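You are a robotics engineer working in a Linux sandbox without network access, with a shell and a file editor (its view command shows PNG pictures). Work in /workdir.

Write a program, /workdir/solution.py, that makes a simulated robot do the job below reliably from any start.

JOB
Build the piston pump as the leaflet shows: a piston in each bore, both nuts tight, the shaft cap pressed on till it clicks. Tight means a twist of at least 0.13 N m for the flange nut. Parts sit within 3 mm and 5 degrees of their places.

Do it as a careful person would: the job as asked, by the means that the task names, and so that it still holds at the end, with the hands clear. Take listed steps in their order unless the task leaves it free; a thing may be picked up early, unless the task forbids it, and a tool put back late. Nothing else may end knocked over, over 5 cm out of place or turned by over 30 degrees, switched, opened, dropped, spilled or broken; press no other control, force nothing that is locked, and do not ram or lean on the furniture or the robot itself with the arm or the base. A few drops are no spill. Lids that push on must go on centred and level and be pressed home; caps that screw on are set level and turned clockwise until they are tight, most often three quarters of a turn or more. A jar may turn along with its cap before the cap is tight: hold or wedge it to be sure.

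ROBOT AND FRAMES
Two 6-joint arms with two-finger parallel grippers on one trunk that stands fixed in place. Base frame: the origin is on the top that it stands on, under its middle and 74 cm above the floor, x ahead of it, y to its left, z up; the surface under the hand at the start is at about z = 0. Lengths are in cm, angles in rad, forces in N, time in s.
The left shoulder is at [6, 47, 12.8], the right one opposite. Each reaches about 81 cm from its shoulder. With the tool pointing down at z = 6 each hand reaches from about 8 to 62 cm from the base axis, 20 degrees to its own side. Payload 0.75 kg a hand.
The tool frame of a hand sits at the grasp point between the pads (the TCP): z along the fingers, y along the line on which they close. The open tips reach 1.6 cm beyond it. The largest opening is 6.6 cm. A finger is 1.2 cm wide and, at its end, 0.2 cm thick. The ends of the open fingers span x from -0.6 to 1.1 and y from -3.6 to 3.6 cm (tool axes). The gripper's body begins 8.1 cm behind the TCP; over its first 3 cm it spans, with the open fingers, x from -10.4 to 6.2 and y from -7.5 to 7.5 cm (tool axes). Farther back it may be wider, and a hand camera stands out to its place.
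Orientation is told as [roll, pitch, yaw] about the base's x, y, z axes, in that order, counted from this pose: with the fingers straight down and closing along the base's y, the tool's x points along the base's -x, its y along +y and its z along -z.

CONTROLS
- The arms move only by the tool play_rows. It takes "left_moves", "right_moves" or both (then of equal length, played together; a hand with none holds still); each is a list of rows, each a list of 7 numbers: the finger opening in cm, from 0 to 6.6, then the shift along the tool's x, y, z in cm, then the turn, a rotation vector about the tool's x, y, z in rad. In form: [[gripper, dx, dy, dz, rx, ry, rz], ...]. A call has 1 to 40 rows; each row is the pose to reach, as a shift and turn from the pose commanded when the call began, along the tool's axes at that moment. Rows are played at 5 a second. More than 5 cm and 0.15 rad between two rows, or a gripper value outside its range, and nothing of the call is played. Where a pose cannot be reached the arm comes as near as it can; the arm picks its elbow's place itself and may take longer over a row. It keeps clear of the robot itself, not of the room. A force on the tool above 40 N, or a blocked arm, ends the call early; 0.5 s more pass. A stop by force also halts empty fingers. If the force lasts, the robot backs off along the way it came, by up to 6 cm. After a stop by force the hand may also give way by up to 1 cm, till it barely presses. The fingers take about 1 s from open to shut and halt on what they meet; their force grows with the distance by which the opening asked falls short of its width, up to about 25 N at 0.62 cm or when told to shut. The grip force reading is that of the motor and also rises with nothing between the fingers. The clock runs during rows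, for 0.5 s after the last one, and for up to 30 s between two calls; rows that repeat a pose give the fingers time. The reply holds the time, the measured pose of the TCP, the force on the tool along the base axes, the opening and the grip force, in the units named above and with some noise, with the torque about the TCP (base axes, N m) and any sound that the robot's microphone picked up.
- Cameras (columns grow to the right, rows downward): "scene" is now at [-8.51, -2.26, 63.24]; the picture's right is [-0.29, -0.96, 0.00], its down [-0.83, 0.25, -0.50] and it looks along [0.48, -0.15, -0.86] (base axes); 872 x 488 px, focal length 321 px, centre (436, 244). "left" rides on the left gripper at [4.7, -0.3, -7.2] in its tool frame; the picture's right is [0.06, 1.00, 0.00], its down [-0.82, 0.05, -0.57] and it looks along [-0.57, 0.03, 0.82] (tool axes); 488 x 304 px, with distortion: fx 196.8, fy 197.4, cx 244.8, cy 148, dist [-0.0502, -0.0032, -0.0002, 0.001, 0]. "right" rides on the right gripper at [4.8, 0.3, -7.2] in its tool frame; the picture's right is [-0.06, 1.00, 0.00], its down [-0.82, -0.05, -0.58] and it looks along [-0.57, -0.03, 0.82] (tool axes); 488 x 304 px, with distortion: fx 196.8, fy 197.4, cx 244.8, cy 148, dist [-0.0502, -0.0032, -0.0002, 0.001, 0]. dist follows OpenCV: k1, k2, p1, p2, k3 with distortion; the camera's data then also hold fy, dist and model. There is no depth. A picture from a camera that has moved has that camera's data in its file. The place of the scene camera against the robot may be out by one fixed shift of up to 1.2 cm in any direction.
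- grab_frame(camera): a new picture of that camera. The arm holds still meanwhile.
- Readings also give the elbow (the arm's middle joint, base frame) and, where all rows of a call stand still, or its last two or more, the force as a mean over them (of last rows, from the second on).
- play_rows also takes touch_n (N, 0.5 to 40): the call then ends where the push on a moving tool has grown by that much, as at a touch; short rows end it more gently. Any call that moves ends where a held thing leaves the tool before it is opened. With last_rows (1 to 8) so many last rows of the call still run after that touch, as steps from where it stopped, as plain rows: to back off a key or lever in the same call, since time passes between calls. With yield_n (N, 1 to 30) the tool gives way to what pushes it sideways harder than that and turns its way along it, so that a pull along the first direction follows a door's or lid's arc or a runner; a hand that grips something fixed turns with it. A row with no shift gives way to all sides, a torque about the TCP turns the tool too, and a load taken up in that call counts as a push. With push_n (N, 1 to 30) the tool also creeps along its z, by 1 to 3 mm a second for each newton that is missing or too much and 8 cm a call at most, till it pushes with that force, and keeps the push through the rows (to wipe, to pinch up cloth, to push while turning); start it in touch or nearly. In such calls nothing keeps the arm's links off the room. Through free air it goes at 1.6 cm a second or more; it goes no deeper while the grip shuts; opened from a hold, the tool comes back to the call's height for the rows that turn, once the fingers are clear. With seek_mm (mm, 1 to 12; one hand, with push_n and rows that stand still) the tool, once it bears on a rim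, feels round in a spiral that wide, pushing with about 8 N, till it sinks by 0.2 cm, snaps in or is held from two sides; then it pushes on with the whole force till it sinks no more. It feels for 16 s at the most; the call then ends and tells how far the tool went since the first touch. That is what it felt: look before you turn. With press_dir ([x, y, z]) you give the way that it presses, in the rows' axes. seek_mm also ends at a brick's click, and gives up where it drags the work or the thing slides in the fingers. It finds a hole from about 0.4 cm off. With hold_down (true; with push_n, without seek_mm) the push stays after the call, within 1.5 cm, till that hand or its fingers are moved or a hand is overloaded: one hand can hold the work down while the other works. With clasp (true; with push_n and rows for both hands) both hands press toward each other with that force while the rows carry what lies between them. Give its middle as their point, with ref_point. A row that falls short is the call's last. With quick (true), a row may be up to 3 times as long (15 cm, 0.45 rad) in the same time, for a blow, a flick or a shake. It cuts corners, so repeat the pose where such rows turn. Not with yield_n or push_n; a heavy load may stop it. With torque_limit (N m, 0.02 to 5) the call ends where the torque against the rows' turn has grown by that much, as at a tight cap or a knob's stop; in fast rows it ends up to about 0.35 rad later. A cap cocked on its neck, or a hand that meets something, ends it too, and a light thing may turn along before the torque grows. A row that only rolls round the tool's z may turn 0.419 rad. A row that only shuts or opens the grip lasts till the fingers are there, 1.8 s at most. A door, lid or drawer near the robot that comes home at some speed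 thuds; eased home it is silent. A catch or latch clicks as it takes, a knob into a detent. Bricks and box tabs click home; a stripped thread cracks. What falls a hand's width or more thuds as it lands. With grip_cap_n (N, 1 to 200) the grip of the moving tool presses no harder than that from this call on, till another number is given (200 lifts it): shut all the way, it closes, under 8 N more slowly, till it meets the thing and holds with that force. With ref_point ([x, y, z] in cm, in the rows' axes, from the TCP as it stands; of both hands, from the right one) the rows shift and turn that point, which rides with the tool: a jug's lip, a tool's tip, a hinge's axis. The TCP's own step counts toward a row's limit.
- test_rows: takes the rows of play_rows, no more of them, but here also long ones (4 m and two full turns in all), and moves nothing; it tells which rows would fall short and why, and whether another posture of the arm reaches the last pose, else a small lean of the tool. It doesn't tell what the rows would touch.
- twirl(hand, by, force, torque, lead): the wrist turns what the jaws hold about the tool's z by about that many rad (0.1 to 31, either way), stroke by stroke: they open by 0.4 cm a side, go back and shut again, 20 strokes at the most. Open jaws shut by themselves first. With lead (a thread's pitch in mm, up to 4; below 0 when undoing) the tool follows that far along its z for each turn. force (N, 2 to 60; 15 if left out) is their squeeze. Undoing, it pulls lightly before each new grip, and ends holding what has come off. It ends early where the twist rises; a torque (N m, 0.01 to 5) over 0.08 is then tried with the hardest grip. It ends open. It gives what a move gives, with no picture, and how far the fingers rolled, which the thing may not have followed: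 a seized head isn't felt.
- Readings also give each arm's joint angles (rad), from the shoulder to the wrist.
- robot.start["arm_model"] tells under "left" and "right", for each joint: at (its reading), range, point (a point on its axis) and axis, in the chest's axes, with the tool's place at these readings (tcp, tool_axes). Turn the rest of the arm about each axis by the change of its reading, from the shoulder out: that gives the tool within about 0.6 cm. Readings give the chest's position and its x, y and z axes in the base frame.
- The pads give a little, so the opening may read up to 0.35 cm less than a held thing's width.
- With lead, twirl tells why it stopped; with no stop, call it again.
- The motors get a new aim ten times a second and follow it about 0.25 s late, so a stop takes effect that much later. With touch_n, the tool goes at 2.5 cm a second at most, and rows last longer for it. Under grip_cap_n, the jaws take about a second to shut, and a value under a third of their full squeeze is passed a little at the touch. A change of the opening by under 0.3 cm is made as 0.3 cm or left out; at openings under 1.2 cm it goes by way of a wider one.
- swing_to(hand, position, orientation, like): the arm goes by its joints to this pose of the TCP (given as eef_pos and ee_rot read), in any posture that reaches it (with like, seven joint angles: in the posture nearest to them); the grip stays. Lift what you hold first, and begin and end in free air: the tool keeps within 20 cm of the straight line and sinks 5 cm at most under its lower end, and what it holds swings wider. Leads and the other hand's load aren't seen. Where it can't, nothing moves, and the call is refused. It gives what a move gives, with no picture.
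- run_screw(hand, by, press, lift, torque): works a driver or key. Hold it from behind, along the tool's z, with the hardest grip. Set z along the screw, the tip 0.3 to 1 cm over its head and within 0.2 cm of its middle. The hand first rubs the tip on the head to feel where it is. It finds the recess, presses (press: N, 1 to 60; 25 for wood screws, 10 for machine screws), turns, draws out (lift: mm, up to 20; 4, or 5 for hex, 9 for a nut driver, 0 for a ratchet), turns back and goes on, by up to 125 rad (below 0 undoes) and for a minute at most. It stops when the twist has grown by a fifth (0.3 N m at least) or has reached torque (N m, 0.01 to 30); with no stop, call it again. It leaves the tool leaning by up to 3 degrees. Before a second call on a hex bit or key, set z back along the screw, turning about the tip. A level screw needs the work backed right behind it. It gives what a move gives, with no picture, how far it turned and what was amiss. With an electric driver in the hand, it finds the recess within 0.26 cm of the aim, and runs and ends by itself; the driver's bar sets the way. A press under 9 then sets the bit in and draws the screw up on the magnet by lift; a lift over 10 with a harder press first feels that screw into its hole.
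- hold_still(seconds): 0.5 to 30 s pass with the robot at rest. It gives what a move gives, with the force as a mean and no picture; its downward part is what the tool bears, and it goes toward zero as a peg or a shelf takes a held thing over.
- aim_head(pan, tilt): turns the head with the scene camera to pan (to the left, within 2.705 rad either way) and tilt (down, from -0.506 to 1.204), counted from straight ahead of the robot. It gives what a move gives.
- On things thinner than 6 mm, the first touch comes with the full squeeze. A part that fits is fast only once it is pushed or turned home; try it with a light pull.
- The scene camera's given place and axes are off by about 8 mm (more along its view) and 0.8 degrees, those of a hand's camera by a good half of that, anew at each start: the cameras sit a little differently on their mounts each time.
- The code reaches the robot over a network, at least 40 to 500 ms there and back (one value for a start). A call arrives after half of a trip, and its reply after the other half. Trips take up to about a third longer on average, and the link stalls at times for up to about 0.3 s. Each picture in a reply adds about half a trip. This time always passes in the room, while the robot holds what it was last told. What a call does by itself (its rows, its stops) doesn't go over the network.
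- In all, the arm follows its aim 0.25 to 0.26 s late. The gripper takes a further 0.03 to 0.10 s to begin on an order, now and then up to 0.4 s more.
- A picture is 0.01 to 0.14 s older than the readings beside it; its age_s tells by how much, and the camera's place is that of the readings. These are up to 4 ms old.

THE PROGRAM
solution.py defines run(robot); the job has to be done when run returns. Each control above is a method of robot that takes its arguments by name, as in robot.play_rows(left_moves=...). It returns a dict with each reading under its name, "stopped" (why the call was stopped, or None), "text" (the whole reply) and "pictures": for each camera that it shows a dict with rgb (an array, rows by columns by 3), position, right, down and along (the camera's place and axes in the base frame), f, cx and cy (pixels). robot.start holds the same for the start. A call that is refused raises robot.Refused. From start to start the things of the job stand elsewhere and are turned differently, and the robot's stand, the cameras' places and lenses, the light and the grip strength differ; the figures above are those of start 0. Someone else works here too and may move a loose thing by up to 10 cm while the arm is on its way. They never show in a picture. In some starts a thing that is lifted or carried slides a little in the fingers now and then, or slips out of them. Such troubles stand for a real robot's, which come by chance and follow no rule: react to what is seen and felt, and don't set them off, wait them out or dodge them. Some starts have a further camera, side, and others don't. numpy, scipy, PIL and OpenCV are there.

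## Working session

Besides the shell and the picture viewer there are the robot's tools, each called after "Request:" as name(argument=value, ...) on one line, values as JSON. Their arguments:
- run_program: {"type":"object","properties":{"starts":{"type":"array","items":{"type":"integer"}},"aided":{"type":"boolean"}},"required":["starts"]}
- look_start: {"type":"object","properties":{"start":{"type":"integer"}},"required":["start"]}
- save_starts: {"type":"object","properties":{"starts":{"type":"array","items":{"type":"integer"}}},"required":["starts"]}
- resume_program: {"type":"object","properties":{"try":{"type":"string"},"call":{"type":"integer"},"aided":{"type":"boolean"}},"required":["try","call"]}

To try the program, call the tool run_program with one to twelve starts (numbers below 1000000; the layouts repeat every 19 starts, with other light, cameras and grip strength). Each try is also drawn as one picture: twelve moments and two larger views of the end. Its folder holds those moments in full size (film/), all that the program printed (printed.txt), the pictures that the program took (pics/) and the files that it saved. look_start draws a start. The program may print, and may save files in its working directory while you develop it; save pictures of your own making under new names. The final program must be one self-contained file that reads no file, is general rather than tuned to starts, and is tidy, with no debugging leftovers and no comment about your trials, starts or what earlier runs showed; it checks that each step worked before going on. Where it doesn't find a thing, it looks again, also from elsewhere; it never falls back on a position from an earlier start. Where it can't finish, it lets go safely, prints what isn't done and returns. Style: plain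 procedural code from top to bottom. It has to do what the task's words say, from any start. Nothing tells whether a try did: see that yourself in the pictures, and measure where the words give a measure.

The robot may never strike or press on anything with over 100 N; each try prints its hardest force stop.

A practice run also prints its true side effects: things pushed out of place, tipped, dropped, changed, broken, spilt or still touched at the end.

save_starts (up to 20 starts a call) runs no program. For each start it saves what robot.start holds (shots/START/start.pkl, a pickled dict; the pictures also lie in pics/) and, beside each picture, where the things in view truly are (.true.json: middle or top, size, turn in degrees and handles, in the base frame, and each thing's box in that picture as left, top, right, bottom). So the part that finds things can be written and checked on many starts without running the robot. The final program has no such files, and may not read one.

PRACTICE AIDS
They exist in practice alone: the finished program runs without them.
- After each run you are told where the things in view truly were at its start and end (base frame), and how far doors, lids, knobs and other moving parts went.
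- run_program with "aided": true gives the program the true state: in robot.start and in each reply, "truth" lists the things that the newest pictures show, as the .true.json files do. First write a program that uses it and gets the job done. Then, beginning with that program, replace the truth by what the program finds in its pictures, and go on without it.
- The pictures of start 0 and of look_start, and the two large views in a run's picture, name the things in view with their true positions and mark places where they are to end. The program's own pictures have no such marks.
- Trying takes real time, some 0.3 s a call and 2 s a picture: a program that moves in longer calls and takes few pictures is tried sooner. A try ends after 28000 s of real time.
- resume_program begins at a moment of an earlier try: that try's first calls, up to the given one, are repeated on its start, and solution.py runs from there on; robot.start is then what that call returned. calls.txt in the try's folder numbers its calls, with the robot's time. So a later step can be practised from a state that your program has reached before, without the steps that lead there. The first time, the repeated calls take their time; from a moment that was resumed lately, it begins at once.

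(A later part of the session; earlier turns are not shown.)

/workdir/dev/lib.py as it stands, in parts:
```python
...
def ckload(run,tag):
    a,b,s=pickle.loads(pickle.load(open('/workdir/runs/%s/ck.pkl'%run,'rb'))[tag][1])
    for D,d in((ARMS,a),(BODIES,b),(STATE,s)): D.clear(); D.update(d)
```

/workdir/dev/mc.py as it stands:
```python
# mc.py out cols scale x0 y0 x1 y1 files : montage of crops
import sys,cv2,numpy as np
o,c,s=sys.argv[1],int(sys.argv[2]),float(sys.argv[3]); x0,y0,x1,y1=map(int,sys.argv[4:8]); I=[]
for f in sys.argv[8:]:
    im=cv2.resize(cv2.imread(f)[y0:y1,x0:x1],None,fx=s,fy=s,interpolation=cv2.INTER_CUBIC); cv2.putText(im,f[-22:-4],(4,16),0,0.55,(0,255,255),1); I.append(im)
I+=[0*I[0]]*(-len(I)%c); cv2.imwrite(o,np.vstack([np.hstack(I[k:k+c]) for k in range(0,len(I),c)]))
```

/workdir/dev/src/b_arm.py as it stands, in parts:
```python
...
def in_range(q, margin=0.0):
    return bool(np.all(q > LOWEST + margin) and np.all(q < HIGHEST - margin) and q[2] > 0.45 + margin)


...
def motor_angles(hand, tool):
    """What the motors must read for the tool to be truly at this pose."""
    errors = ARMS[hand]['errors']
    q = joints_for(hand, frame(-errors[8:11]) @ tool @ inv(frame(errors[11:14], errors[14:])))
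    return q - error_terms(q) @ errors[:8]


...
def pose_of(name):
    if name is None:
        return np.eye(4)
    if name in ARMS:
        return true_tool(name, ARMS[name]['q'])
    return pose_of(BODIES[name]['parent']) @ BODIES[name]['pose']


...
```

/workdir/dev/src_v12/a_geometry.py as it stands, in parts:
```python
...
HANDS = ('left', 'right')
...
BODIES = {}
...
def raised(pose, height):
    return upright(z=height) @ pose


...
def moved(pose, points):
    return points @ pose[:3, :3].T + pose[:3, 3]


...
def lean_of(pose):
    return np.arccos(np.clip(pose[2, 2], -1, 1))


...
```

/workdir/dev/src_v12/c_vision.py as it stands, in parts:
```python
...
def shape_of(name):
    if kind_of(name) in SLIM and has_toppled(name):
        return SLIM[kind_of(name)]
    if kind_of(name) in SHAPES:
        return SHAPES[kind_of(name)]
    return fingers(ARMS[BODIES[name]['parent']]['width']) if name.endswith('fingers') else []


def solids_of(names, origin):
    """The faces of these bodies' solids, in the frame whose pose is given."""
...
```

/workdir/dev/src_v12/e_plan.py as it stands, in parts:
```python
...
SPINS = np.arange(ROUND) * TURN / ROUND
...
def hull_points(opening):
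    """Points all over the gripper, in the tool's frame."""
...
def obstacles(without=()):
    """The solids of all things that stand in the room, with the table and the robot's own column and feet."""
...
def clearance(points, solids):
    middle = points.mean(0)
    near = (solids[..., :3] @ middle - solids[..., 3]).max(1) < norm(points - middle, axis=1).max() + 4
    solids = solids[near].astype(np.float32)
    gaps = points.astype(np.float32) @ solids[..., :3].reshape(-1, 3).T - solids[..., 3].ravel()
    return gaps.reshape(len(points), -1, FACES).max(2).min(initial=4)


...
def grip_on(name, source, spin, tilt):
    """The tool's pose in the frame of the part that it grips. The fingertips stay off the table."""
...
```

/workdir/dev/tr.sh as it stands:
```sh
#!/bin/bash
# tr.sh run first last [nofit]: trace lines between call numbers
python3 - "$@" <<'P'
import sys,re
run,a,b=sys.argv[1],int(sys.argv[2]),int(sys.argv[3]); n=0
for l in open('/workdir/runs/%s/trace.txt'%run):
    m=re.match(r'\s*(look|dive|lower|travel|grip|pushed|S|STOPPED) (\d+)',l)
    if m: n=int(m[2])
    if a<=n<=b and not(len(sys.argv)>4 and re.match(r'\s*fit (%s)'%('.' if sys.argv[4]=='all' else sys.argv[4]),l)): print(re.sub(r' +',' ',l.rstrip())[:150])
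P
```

```bash
cd /workdir/dev; cat /tmp/redo.log; ./tr.sh 067_start82 500 850 all | grep -v '^ look\|^ slide\|^ dive' | grep -n 'STEP 14' ; ./tr.sh 067_start82 540 700 all | grep -v '^ look\|^ slide' | awk '/STEP 14/{f=1} f' | cut -c1-150 | head -75
```

```text
110:STEP 14 nuts
STEP 14 nuts
HAND OVER nut 1
TAKE nut 1 left tilt 0.75 [68.54 14.54 1.15]
 travel 639 right [ 32. -47. 36.] miss [ 0.05 -0.09 -0.1 ] t 1174.7
 travel 640 left [62.58 16.8 13.94] miss [ 0.17 -0.09 0.45] t 1179.3
 travel 642 left [68.07 14.73 7.56] miss [-0.04 -0.27 -0.05] t 1181.9
 dive 643 [0.6 1.4 0. ] rot [-5. -5. -8.] n 3 trim [-0. 3. -1. 0. 1. 0.]
 dive 645 [ 0.1 0.3 -1.2] rot [-3. -4. -2.] n 4 trim [-0. 1. 2. 0. -2. 0.]
 grip 646 0 -> width 1.87 force 20.9
 hold True [-1.08 0.01 -1.91 0.81 0.43 2.05]
PUT nut 1 None [35. -6. 0. 0. 0. 0.6]
 travel 649 left [34.98 -5.48 5.13] miss [ 0.26 -0.03 -0.14] t 1195.1
 hold True [-1.07 0.01 -1.93 0.81 0.43 2.05]
 dive 651 [-1.5 -0.4 -0.3] rot [1. 2. 0.] n 1 trim [ -0. 3. -9. 8. 3. -10.]
 hold True [-1.07 0.01 -1.94 0.8 0.43 2.05]
 dive 653 [ 1.7 -0.8 1.2] rot [ 2. -0. -0.] n 2 trim [ 1. 2. -4. 5. 2. -5.]
 dive 654 [0.5 1.2 1.3] rot [-1. 3. 2.] n 2 trim [ 1. 2. -4. 5. 2. -5.]
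 hold True [-1.07 0.02 -1.94 0.8 0.43 2.05]
 grip 656 2.8 -> width 2.86 force 0.1
 rests nut 1 [ 0.09 -0.1 0.02 -0. 0. 0.01]
TAKE nut 1 left tilt 0.45 [35.13 -6.04 0.02]
 travel 659 left [34.04 -4.48 14.13] miss [ 0.22 -0.07 0.01] t 1210.9
 travel 661 left [35.04 -5.89 6.45] miss [ 0.01 -0.06 -0.23] t 1212.8
 dive 662 [0.5 0.2 1.9] rot [ 1. -5. -2.] n 1 trim [-2. -1. 8. 7. -9. -3.]
 dive 664 [-0.8 0.5 -1.3] rot [-2. 5. 4.] n 2 trim [-2. -1. 5. 4. -6. -3.]
 dive 665 [-1.1 0.4 1.1] rot [-4. 2. -1.] n 3 trim [-1. 1. 4. 2. -7. -2.]
 grip 666 0 -> width 1.64 force 21.2
 hold True [-0.65 0.02 -2.25 0.33 0.34 1.54]
PUT nut 1 base [ 6.8 0. 5.2 0. 0. -0.9]
 travel 669 left [45.96 -3.4 12.35] miss [-0.05 -0.1 -0.83] t 1225.5
 hold True [-0.63 0.02 -2.28 0.33 0.34 1.55]
 dive 671 [-0.1 -0.5 1.9] rot [ 5. -0. 1.] n 1 trim [ 0. 5. -4. 3. 3. -2.]
 hold True [-0.62 0.02 -2.3 0.33 0.34 1.55]
 dive 673 [ 0.3 -0.5 -1.3] rot [ 1. -0. 2.] n 2 trim [ 0. 4. -5. 3. 5. -2.]
 dive 674 [-0.8 -0. -2. ] rot [-2. -5. -3.] n 3 trim [ 0. 4. -6. 4. 4. -2.]
 dive 675 [0.8 0.5 1.8] rot [-0. 2. -3.] n 4 trim [ 0. 3. -2. 3. 2. -1.]
 dive 676 [0.7 0.7 0.3] rot [-2. 0. -3.] n 5 trim [ 0. 1. 2. 2. -1. 0.]
 dive 677 [0.9 0.2 3.4] rot [ 5. 3. -2.] n 5 trim [ 0. 1. 2. 2. -1. 0.]
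 lower 678 [45.96 -3.4 8.79] lag [0.9 0.1 1.2] [3.1, -4.3, 3.7]
 lower 679 [45.99 -3.43 8.52] lag [1.9 0.1 1.1] [9.2, -11.2, 5.6]
 pushed 679 left -0.16 [ 1.4 0.1 -1.6]
 hold True [-0.58 0.02 -2.33 0.32 0.32 1.55]
 grip 681 2.8 -> width 2.83 force 0.1
 rests nut 1 [ 0. 0. 1.1 -0. -0. -0. ]
 travel 683 left [32. 47. 36.] miss [ 0.02 -0.11 -0.07] t 1251.6
 travel 684 right [45.87 -3.64 12.32] miss [-0.02 -0.15 -0.51] t 1257.1
 nut [ 6.83 0. 6.3 -0.02 0.02 -0.89]
 dive 686 [ 0. 1.7 -1. ] rot [-3. -5. -1.] n 1 trim [-2. -3. 2. -1. -1. -3.]
 dive 687 [ 0.8 -0.6 0.8] rot [ 4. -1. 0.] n 2 trim [-2. -8. 14. -0. -9. -2.]
 S 688 [45.92 -3.58 7.75] q6 1.790 [ -2 -49 13 0 -7 -1] -0.05 [7.6, 11.7, 1.9] 2.75 1263.5
 grip 689 0 -> width 2.08 force 20.5
 grip 690 2.8 -> width 2.77 force 0.1
 nut [6.84 0.02 6.19 0. 0.03 1.19]
 TIGHT False
 travel 693 right [45.87 -3.64 12.21] miss [0.11 0.05 0.09] t 1270.6
 nut [6.83 0.02 6.23 0. 0.03 1.19]
 dive 695 [-0.7 -0.9 3.4] rot [-8. -0. 2.] n 3 trim [-2. -3. 7. -1. -5. -3.]
 dive 696 [-0.5 -1.6 2.3] rot [1. 0. 1.] n 4 trim [-1. -1. 7. -0. -7. -2.]
 dive 697 [ 0.7 -1.1 0.8] rot [-4. 3. 0.] n 5 trim [-0. -0. 6. -1. -5. -2.]
 S 698 [45.94 -3.72 8.19] q6 1.797 [ 1 -34 6 1 -11 1] 0.01 [-3.1, -5.8, -2.9] 2.77 1279.1
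 grip 699 0 -> width 1.74 force 21.0
 S 700 [45.94 -3.66 8.27] q6 2.840 [ 1 -34 9 0 -12 5] 0.09 [-5.0, -7.7, -1.4] 1.76 1282.3
```

```bash
cd /workdir/dev; ./tr.sh 067_start82 698 850 all | grep -v '^ look\|^ slide' | cut -c1-120 | awk 'NR<16 || /grip|nut|TIGHT|STOPP|dive|TEXT/' | cut -c1-110| head -120
```

```text
 S 698 [45.94 -3.72 8.19] q6 1.797 [ 1 -34 6 1 -11 1] 0.01 [-3.1, -5.8, -2.9] 2.77 1279.1
 grip 699 0 -> width 1.74 force 21.0
 S 700 [45.94 -3.66 8.27] q6 2.840 [ 1 -34 9 0 -12 5] 0.09 [-5.0, -7.7, -1.4] 1.76 1282.3
 S 701 [45.87 -3.57 8.31] q6 1.806 [ 0 -34 11 0 -13 -6] -0.03 [3.7, 5.1, 0.9] 2.56 1284.4
 grip 702 0 -> width 1.72 force 20.3
 S 703 [45.96 -3.54 8.29] q6 2.838 [ 0 -27 -4 3 4 9] 0.06 [2.9, 1.8, 0.2] 1.76 1287.7
 S 704 [45.87 -3.63 8.12] q6 1.808 [ 0 -28 -6 2 1 -7] -0.02 [0.8, 1.9, 0.8] 2.56 1289.7
 grip 705 0 -> width 1.74 force 20.8
 S 706 [45.94 -3.57 8.19] q6 2.836 [ 0 -30 0 1 0 11] 0.08 [2.2, 0.3, 0.4] 1.76 1293.0
 S 707 [45.82 -3.66 8.21] q6 1.813 [ 0 -28 -1 -1 -5 -13] -0.02 [-0.3, -0.4, -0.1] 2.56 1294.7
 grip 708 0 -> width 1.74 force 21.1
 S 709 [45.94 -3.58 8.24] q6 2.835 [ 0 -29 1 1 0 13] 0.09 [-3.7, -6.7, 0.0] 1.76 1298.0
 S 710 [45.92 -3.62 8.41] q6 1.812 [ 0 -24 -2 1 -2 -12] 0.01 [-1.3, -0.9, -0.1] 2.56 1299.9
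 grip 711 0 -> width 1.7 force 20.9
 S 712 [45.91 -3.63 8.39] q6 2.846 [ 0 -25 -1 2 -4 2] 0.01 [4.4, 5.1, 2.3] 1.72 1303.6
 grip 714 0 -> width 1.74 force 21.6
 grip 717 0 -> width 1.7 force 21.3
 grip 720 0 -> width 1.72 force 21.1
 grip 723 0 -> width 1.76 force 20.8
 grip 726 0 -> width 1.72 force 21.1
 grip 729 0 -> width 1.74 force 20.9
 grip 732 0 -> width 1.74 force 21.0
 grip 735 0 -> width 1.72 force 20.9
 grip 738 0 -> width 1.99 force 20.6
 grip 739 2.8 -> width 2.79 force 0.1
 nut [6.84 0.04 5.88 0. 0.02 1.17]
 TIGHT False
 nut [6.85 0.02 5.93 0. 0.03 1.17]
 dive 744 [ 0.6 -0.2 1.8] rot [-8. -1. -1.] n 3 trim [-0. 0. 7. -1. -4. -2.]
 dive 745 [-0.4 -1.2 0.3] rot [ 1. -0. -2.] n 4 trim [ 0. 1. 6. -0. -4. -1.]
 dive 746 [ 0.3 -1.3 0.4] rot [-4. 4. 4.] n 5 trim [ 1. 3. 3. 0. -1. -2.]
 grip 748 0 -> width 1.72 force 21.4
 grip 751 0 -> width 1.72 force 21.6
 grip 754 0 -> width 1.7 force 21.1
 grip 757 0 -> width 1.99 force 21.2
 grip 758 2.8 -> width 2.79 force 0.1
 nut [ 6.86 0.03 5.82 -0.01 0.02 1.24]
 TIGHT False
 nut [6.85 0.02 5.83 0. 0.03 1.22]
 dive 763 [-0.4 -0.3 0. ] rot [-0. -2. -0.] n 3 trim [ 1. 4. -0. 1. 0. -3.]
 dive 764 [-0.1 0.7 0.3] rot [-0. -2. -1.] n 4 trim [ 1. 4. 0. 1. -0. -2.]
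 grip 766 0 -> width 1.7 force 20.9
 grip 769 0 -> width 1.7 force 20.8
 grip 772 0 -> width 1.74 force 20.8
 grip 775 0 -> width 2.02 force 21.3
 grip 776 2.8 -> width 2.81 force 0.1
 nut [6.82 0.02 5.73 0. 0.02 1.17]
 TIGHT False
 nut [ 6.8 -0. 5.73 0.01 0.04 1.16]
 dive 781 [ 0.9 -1.1 0.2] rot [-2. 0. -2.] n 3 trim [ 1. 4. 2. 1. -0. -2.]
 dive 782 [-0.5 0.5 0.8] rot [ 2. -1. -1.] n 4 trim [ 1. 4. 2. 1. -1. -1.]
 grip 784 0 -> width 1.7 force 21.3
 grip 787 0 -> width 1.72 force 21.1
 grip 790 0 -> width 2.02 force 21.0
 grip 791 2.8 -> width 2.81 force 0.1
 nut [ 6.83 0.02 5.7 -0. 0.02 1.16]
 TIGHT False
 nut [6.81 0. 5.69 0. 0.03 1.18]
 dive 796 [-0.2 0.1 0.1] rot [-2. -3. 3.] n 3 trim [ 1. 4. 1. 1. -1. -3.]
 dive 797 [ 0.4 -0.5 -0.5] rot [ 2. -1. 1.] n 4 trim [ 1. 3. 4. 1. -2. -3.]
 grip 799 0 -> width 1.74 force 20.7
 grip 802 0 -> width 1.72 force 21.0
 grip 805 0 -> width 1.99 force 20.7
 grip 806 2.8 -> width 2.79 force 0.1
 nut [ 6.82 -0. 5.64 -0. 0.01 1.26]
 TIGHT False
 nut [ 6.81 -0. 5.65 0. 0.02 1.27]
 dive 811 [-0.5 0.5 -2.6] rot [ 4. -9. -0.] n 3 trim [ 1. -0. 7. 0. -5. -3.]
 dive 812 [1.8 1.3 2.4] rot [-8. 6. -4.] n 4 trim [ 1. 0. 8. -0. -3. -2.]
 dive 813 [-0.7 1.7 0.9] rot [-2. -1. -4.] n 5 trim [-0. 2. 5. -1. -2. -2.]
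 dive 814 [-0.7 1.5 0.5] rot [ 1. -1. -2.] n 6 trim [-1. 3. 5. -1. -3. -2.]
 grip 816 0 -> width 1.72 force 21.3
 grip 819 0 -> width 1.72 force 21.1
 grip 822 0 -> width 1.99 force 21.3
 grip 823 2.8 -> width 2.79 force 0.0
 nut [ 6.77 -0.01 5.6 -0.01 0. 1.21]
 TIGHT False
 nut [ 6.79 -0.02 5.58 0. 0. 1.23]
 dive 828 [-0.4 -0.3 0.8] rot [ 2. -1. 0.] n 3 trim [-1. 4. 3. -0. -3. -2.]
 dive 829 [-0.3 0.4 -1.1] rot [0. 0. 3.] n 4 trim [-1. 4. 1. -0. -2. -4.]
 grip 831 0 -> width 1.72 force 21.0
 grip 834 0 -> width 1.72 force 20.7
 grip 837 0 -> width 1.74 force 20.5
 grip 840 0 -> width 1.99 force 21.6
 grip 841 2.8 -> width 2.79 force 0.0
 nut [ 6.86 0. 5.48 -0. 0.01 1.19]
 TIGHT False
!! FAIL nuts Stuck('nut 1 does not get tight') [('fit_nuts', 2160), ('fit_nut', 2146)]
```

```bash
cd /workdir/dev; cat /tmp/redo.log; ./tr.sh 067_start86 30 300 all | grep -v '^ look\|^ slide\|^ hold\|^ travel' | awk '/STEP 4/{f=1} f' | cut -c1-120 | head -75;  ./tr.sh 067_start86 30 130 all | grep 'MISHAP\|FOUND\|STOPP'
```

```text
Stopped, because the retainer was not found. Not done: retainer, piston in bore 1, piston in bore 6, piston in bore 2, piston in bore 5, piston in bore 7, piston in bore 3, shaft, thrust plate, bearing, housing, nuts, cap
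067_start80 [255] 256 90
STEP 4 piston in bore 1
TAKE piston 1 left tilt 0.00 [17.96 24.65 1.22]
 dive 178 [2.7 1.4 0.4] rot [ -0. -10. -2.] n 1 trim [-13. -11. 12. 10. -6. -16.]
 dive 180 [-0.8 -0.9 -0.1] rot [ 8. 2. -1.] n 2 trim [-11. -7. 8. 11. -1. -15.]
 dive 181 [ 0.2 0.1 -1.3] rot [0. 3. 1.] n 3 trim [-11. -7. 7. 10. 1. -14.]
 grip 182 0 -> width 1.17 force 30.7
PUT piston 1 barrel [ 2.1 0. 1.1 -0. -0. -2.24]
 dive 187 [ 1.6 2.1 -0.8] rot [ 6. -8. -4.] n 1 trim [-10. -5. 6. 11. 1. -7.]
 dive 189 [ 0.2 0.9 -0. ] rot [ 1. 1. -3.] n 2 trim [-11. -5. 5. 11. 2. -7.]
 dive 190 [1. 0.1 0.4] rot [ 0. 0. -2.] n 3 trim [-11. -6. 7. 11. 1. -6.]
 dive 191 [-0.3 0.1 0.9] rot [-3. 2. -0.] n 4 trim [-11. -6. 8. 10. -1. -5.]
 tilt 0.021
 tilt 0.020
 tilt 0.023
 tilt 0.025
 tilt 0.019
 tilt 0.018
 tilt 0.030
 grip 207 3.0 -> width 2.97 force 0.1
 rests piston 1 [ 0. -0. 4. 0. -0. 0.]
TAKE piston 4 left tilt 0.00 [13.47 13.52 1.21]
 dive 211 [-0.1 -0.1 1.1] rot [ 1. -1. -5.] n 3 trim [-11. -6. 7. 10. 0. -13.]
 dive 213 [-0.1 -1.2 0.9] rot [-0. -0. -1.] n 4 trim [-10. -6. 8. 10. -1. -11.]
 dive 214 [-0.5 -0.7 0.7] rot [-0. -0. -1.] n 5 trim [ -9. -5. 7. 10. -2. -10.]
 grip 215 0 -> width 1.23 force 30.6
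PUT piston 4 barrel [-1.89 0.91 1.1 -0. -0. -1.94]
 dive 220 [0.4 1.1 0.6] rot [3. 1. 1.] n 3 trim [-11. -5. 8. 10. 0. -7.]
 dive 222 [ 0.2 -1. -0.4] rot [-4. 2. -0.] n 4 trim [-10. -6. 9. 9. -1. -5.]
 dive 223 [-0.5 -1. -0. ] rot [2. 2. 1.] n 5 trim [-9. -5. 7. 9. 1. -5.]
 dive 224 [-0.6 -0.5 -0.3] rot [ 1. -0. 2.] n 6 trim [-9. -4. 5. 9. 2. -5.]
 dive 225 [-0. -0.3 -0.6] rot [ 1. -0. 3.] n 7 trim [-9. -4. 4. 9. 3. -6.]
 tilt 0.032
 grip 229 3.0 -> width 3.03 force 0.0
 rests piston 4 [-0. 0. 4. -0. -0. -0.]
PRESS ['piston 1', 'piston 4']
 onseat piston 1 True [-0.09 -0.04 3.55 -0. 0. 0.07]
 onseat piston 4 False
!! MISHAP piston 4 ['press_in', 'press', 'check_seats']
== checkpoint mishap232 call 232 t 377.8 cpu 44
 grip 233 5.01 -> width 5.01 force 0.2
 LOOK AT [26.38 4.86 10.42] 8.3 0
 onseat piston 4 False
 LOOK AT [26.38 4.86 10.42] 8.3 0.8
 onseat piston 4 False
 LOOK AT [26.4 4.84 0. ] 24 0
 LOOK AT [18.55 8.03 0.68] 8 0
 LOOK AT [18.55 8.03 0.68] 8 0.9
!! FOUND piston 4 None [21.11 8.14 0.67 2.12 -0.08 -2.23]
!! MISHAP piston 4 ['install', 'stand_up', 'easiest'] [21.11 8.14 0.67]
== checkpoint mishap244 call 244 t 399.8 cpu 50
 grip 245 6.6 -> width 6.6 force 0.0
 LOOK AT [21.11 8.14 0. ] 24 0
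 LOOK AT [18.75 7.89 0.68] 8 0
 LOOK AT [18.75 7.89 0.68] 8 0.9
!! FOUND piston 4 None [21.12 8.13 0.68 2.12 -0.08 -2.24]
!! MISHAP piston 4 ['install', 'stand_up', 'easiest'] [21.12 8.13 0.68]
== checkpoint mishap252 call 252 t 415.2 cpu 54
 grip 253 6.6 -> width 6.6 force 0.0
 LOOK AT [21.12 8.13 0. ] 24 0
 LOOK AT [30.12 8.13 0. ] 24 0
 LOOK AT [12.12 8.13 0. ] 24 0
 LOOK AT [21.12 20.13 0. ] 24 0
 LOOK AT [21.12 -3.87 0. ] 24 0
 LOOK AT [19.26 11.15 4.35] 8 0
 LOOK AT [19.26 11.15 4.35] 8 0.9
!! FOUND piston 4 None [21.18 8.12 0.69 2.16 0.01 -2.27]
!! MISHAP piston 4 ['install', 'stand_up', 'easiest'] [21.18 8.12 0.69]
== checkpoint mishap280 call 280 t 477.0 cpu 75
 grip 281 6.6 -> width 6.6 force 0.1
 LOOK AT [21.18 8.12 0. ] 24 0
 LOOK AT [30.18 8.12 0. ] 24 0
 LOOK AT [12.18 8.12 0. ] 24 0
 LOOK AT [21.18 20.12 0. ] 24 0
 LOOK AT [21.18 -3.88 0. ] 24 0
!! FOUND plate rack None [45.79 25.17 0. 0. -0. -1.65]
!! FOUND shaft rack None [ 18.8 -27.25 0. -0. 0. -1.89]
!! STOPPED 73 stopped in row 6 (right hand): the held thing left the tool; the commanded pose is now the
!! MISHAP barrel ['travel', 'follow', 'send'] [22.56 -7.21 13.31]
!! FOUND barrel None [ 20.04 -13.5 0. 0. 0. 0.56]
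```

```bash
cd /workdir/dev; cat > g22.py <<'E'
from lib import *
ckload('067_start86','mishap244'); name='piston 4'; source=pose_of(name); print(source, lean_of(source), moved(source,np.array([0,0,4.48])))
solids,points=obstacles([name]),hull_points(3.0)
names=[n for n in BODIES if n!=name and BODIES[n]['parent'] not in HANDS]
for tilt in (-1.9,-1.6,-1.3,1.3,1.6,1.9):
  for spin in SPINS:
    tool=source@grip_on(name,source,spin,tilt)
    if abs(tool[2,1])<0.1 and tool[2,2]<-0.5:
        for hand in HANDS:
            q=[motor_angles(hand,raised(tool,h)) for h in(0,4)]
            print(tilt,round(spin,2),hand,all(in_range(x,0.06) for x in q),q[0],'gap %.2f'%clearance(moved(tool,points),solids),[(n,round(float(clearance(moved(tool,points),solids_of([n],np.eye(4)))),2)) for n in names if shape_of(n) and clearance(moved(tool,points),solids_of([n],np.eye(4)))<0.1], 'zmin %.2f'%moved(tool,points)[:,2].min())
E
python3 g22.py;  cd /workdir/runs/067_start86; ls o2[2-4]*; python3 /workdir/dev/mc.py /tmp/a.jpg 3 1.1 290 130 810 530 o219.jpg o221.jpg o228.jpg o232.jpg o240.jpg o242.jpg
```

```text
[[-0.05   0.006 -0.999 21.114]
 [-0.08  -0.997 -0.002  8.136]
 [-0.995  0.08   0.051  0.672]
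 [ 0.     0.     0.     1.   ]] 1.519971565417522 [16.639  8.126  0.899]
-1.9 2.99 left True [-1.164  0.466  1.695 -0.28   1.19  -1.024] gap -0.45 [('piston rack', -0.45), ('barrel', -0.38)] zmin 0.23
-1.9 2.99 right True [1.23  0.979 0.724 0.381 1.537 1.184] gap -0.45 [('piston rack', -0.45), ('barrel', -0.38)] zmin 0.23
-1.9 3.14 left True [-1.134  0.394  1.82  -0.373  1.035 -0.893] gap -0.57 [('piston rack', -0.57), ('barrel', -0.02)] zmin 0.21
-1.9 3.14 right False [1.247 1.24  0.209 0.35  1.903 1.334] gap -0.57 [('piston rack', -0.57), ('barrel', -0.02)] zmin 0.21
-1.6 2.99 left True [-1.299  0.382  1.778 -0.009  1.038 -1.268] gap -0.54 [('piston rack', -0.54)] zmin 0.34
-1.6 2.99 right True [1.333 0.859 0.903 0.097 1.358 1.314] gap -0.54 [('piston rack', -0.54)] zmin 0.34
-1.6 3.14 left True [-1.276  0.301  1.911 -0.074  0.847 -1.201] gap -0.43 [('piston rack', -0.43)] zmin 0.33
-1.6 3.14 right False [1.345 1.075 0.483 0.06  1.705 1.349] gap -0.43 [('piston rack', -0.43)] zmin 0.33
-1.3 2.99 left True [-1.45   0.351  1.844  0.324  0.967 -1.592] gap -0.48 [('piston rack', -0.48)] zmin 0.28
-1.3 2.99 right True [ 1.445  0.81   1.008 -0.222  1.261  1.522] gap -0.48 [('piston rack', -0.48)] zmin 0.28
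-1.3 3.14 left True [-1.438  0.271  1.974  0.34   0.772 -1.642] gap -0.46 [('piston rack', -0.46)] zmin 0.26
-1.3 3.14 right True [ 1.451  0.974  0.692 -0.228  1.553  1.456] gap -0.46 [('piston rack', -0.46)] zmin 0.26
1.3 0.0 left True [-1.454  0.27   1.981  0.342  0.764  1.482] gap -0.46 [('piston rack', -0.46)] zmin 0.27
1.3 0.0 right True [ 1.464  0.968  0.709 -0.228  1.546 -1.671] gap -0.46 [('piston rack', -0.46)] zmin 0.27
1.3 6.13 left True [-1.464  0.349  1.853  0.323  0.959  1.534] gap -0.48 [('piston rack', -0.48)] zmin 0.28
1.3 6.13 right True [ 1.458  0.808  1.016 -0.224  1.257 -1.605] gap -0.48 [('piston rack', -0.48)] zmin 0.28
1.6 0.0 left True [-1.29   0.293  1.922 -0.077  0.839  1.929] gap -0.42 [('piston rack', -0.42)] zmin 0.32
1.6 0.0 right False [ 1.358  1.057  0.517  0.061  1.689 -1.781] gap -0.42 [('piston rack', -0.42)] zmin 0.32
1.6 6.13 left True [-1.313  0.375  1.789 -0.013  1.03   1.862] gap -0.54 [('piston rack', -0.54)] zmin 0.34
1.6 6.13 right True [ 1.346  0.849  0.919  0.096  1.35  -1.816] gap -0.54 [('piston rack', -0.54)] zmin 0.34
1.9 0.0 left True [-1.145  0.381  1.834 -0.38   1.028  2.242] gap -0.59 [('piston rack', -0.59)] zmin 0.20
1.9 0.0 right False [ 1.257  1.235  0.209  0.352  1.904 -1.795] gap -0.59 [('piston rack', -0.59)] zmin 0.20
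1.9 6.13 left True [-1.175  0.454  1.707 -0.287  1.183  2.109] gap -0.44 [('piston rack', -0.44)] zmin 0.22
1.9 6.13 right True [ 1.241  0.961  0.75   0.382  1.526 -1.951] gap -0.44 [('piston rack', -0.44)] zmin 0.22
o221.jpg
o228.jpg
o232.jpg
o236.jpg
o238.jpg
o240.jpg
o242.jpg
o244.jpg
o248.jpg
```

```bash
cd /workdir/dev; cat /tmp/redo.log | tail; ls /workdir/runs | tail -15; wc -l src/*.py; ps aux | grep redo | head
```

```text
Stopped, because the retainer was not found. Not done: retainer, piston in bore 1, piston in bore 6, piston in bore 2, piston in bore 5, piston in bore 7, piston in bore 3, shaft, thrust plate, bearing, housing, nuts, cap
067_start80 [255] 256 90
067_start85 [909] 910 181
Stopped, because nut 1 does not get tight. Not done: nuts, cap
067_start82 [844] 845 203
Stopped, because the piston 4 could not be brought to its place. Not done: piston in bore 1, piston in bore 6, piston in bore 2, piston in bore 5, piston in bore 7, piston in bore 3, shaft, thrust plate, bearing, housing, nuts, cap
067_start86 [731] 732 308
066_start63
066_start68
066_start71
067_start78
067_start79
067_start80
067_start82
067_start83
067_start84
067_start85
067_start86
067_start88
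067_start89
067_start90
067_start94
   232 src/a_geometry.py
   311 src/b_arm.py
   247 src/c_vision.py
   231 src/d_find.py
   302 src/e_plan.py
   318 src/f_search.py
   335 src/g_work.py
   172 src/h_special.py
    53 src/i_main.py
  2201 total
agent    19688  0.0  0.0   4320  2672 ?        S    21:11   0:00 grep redo
```

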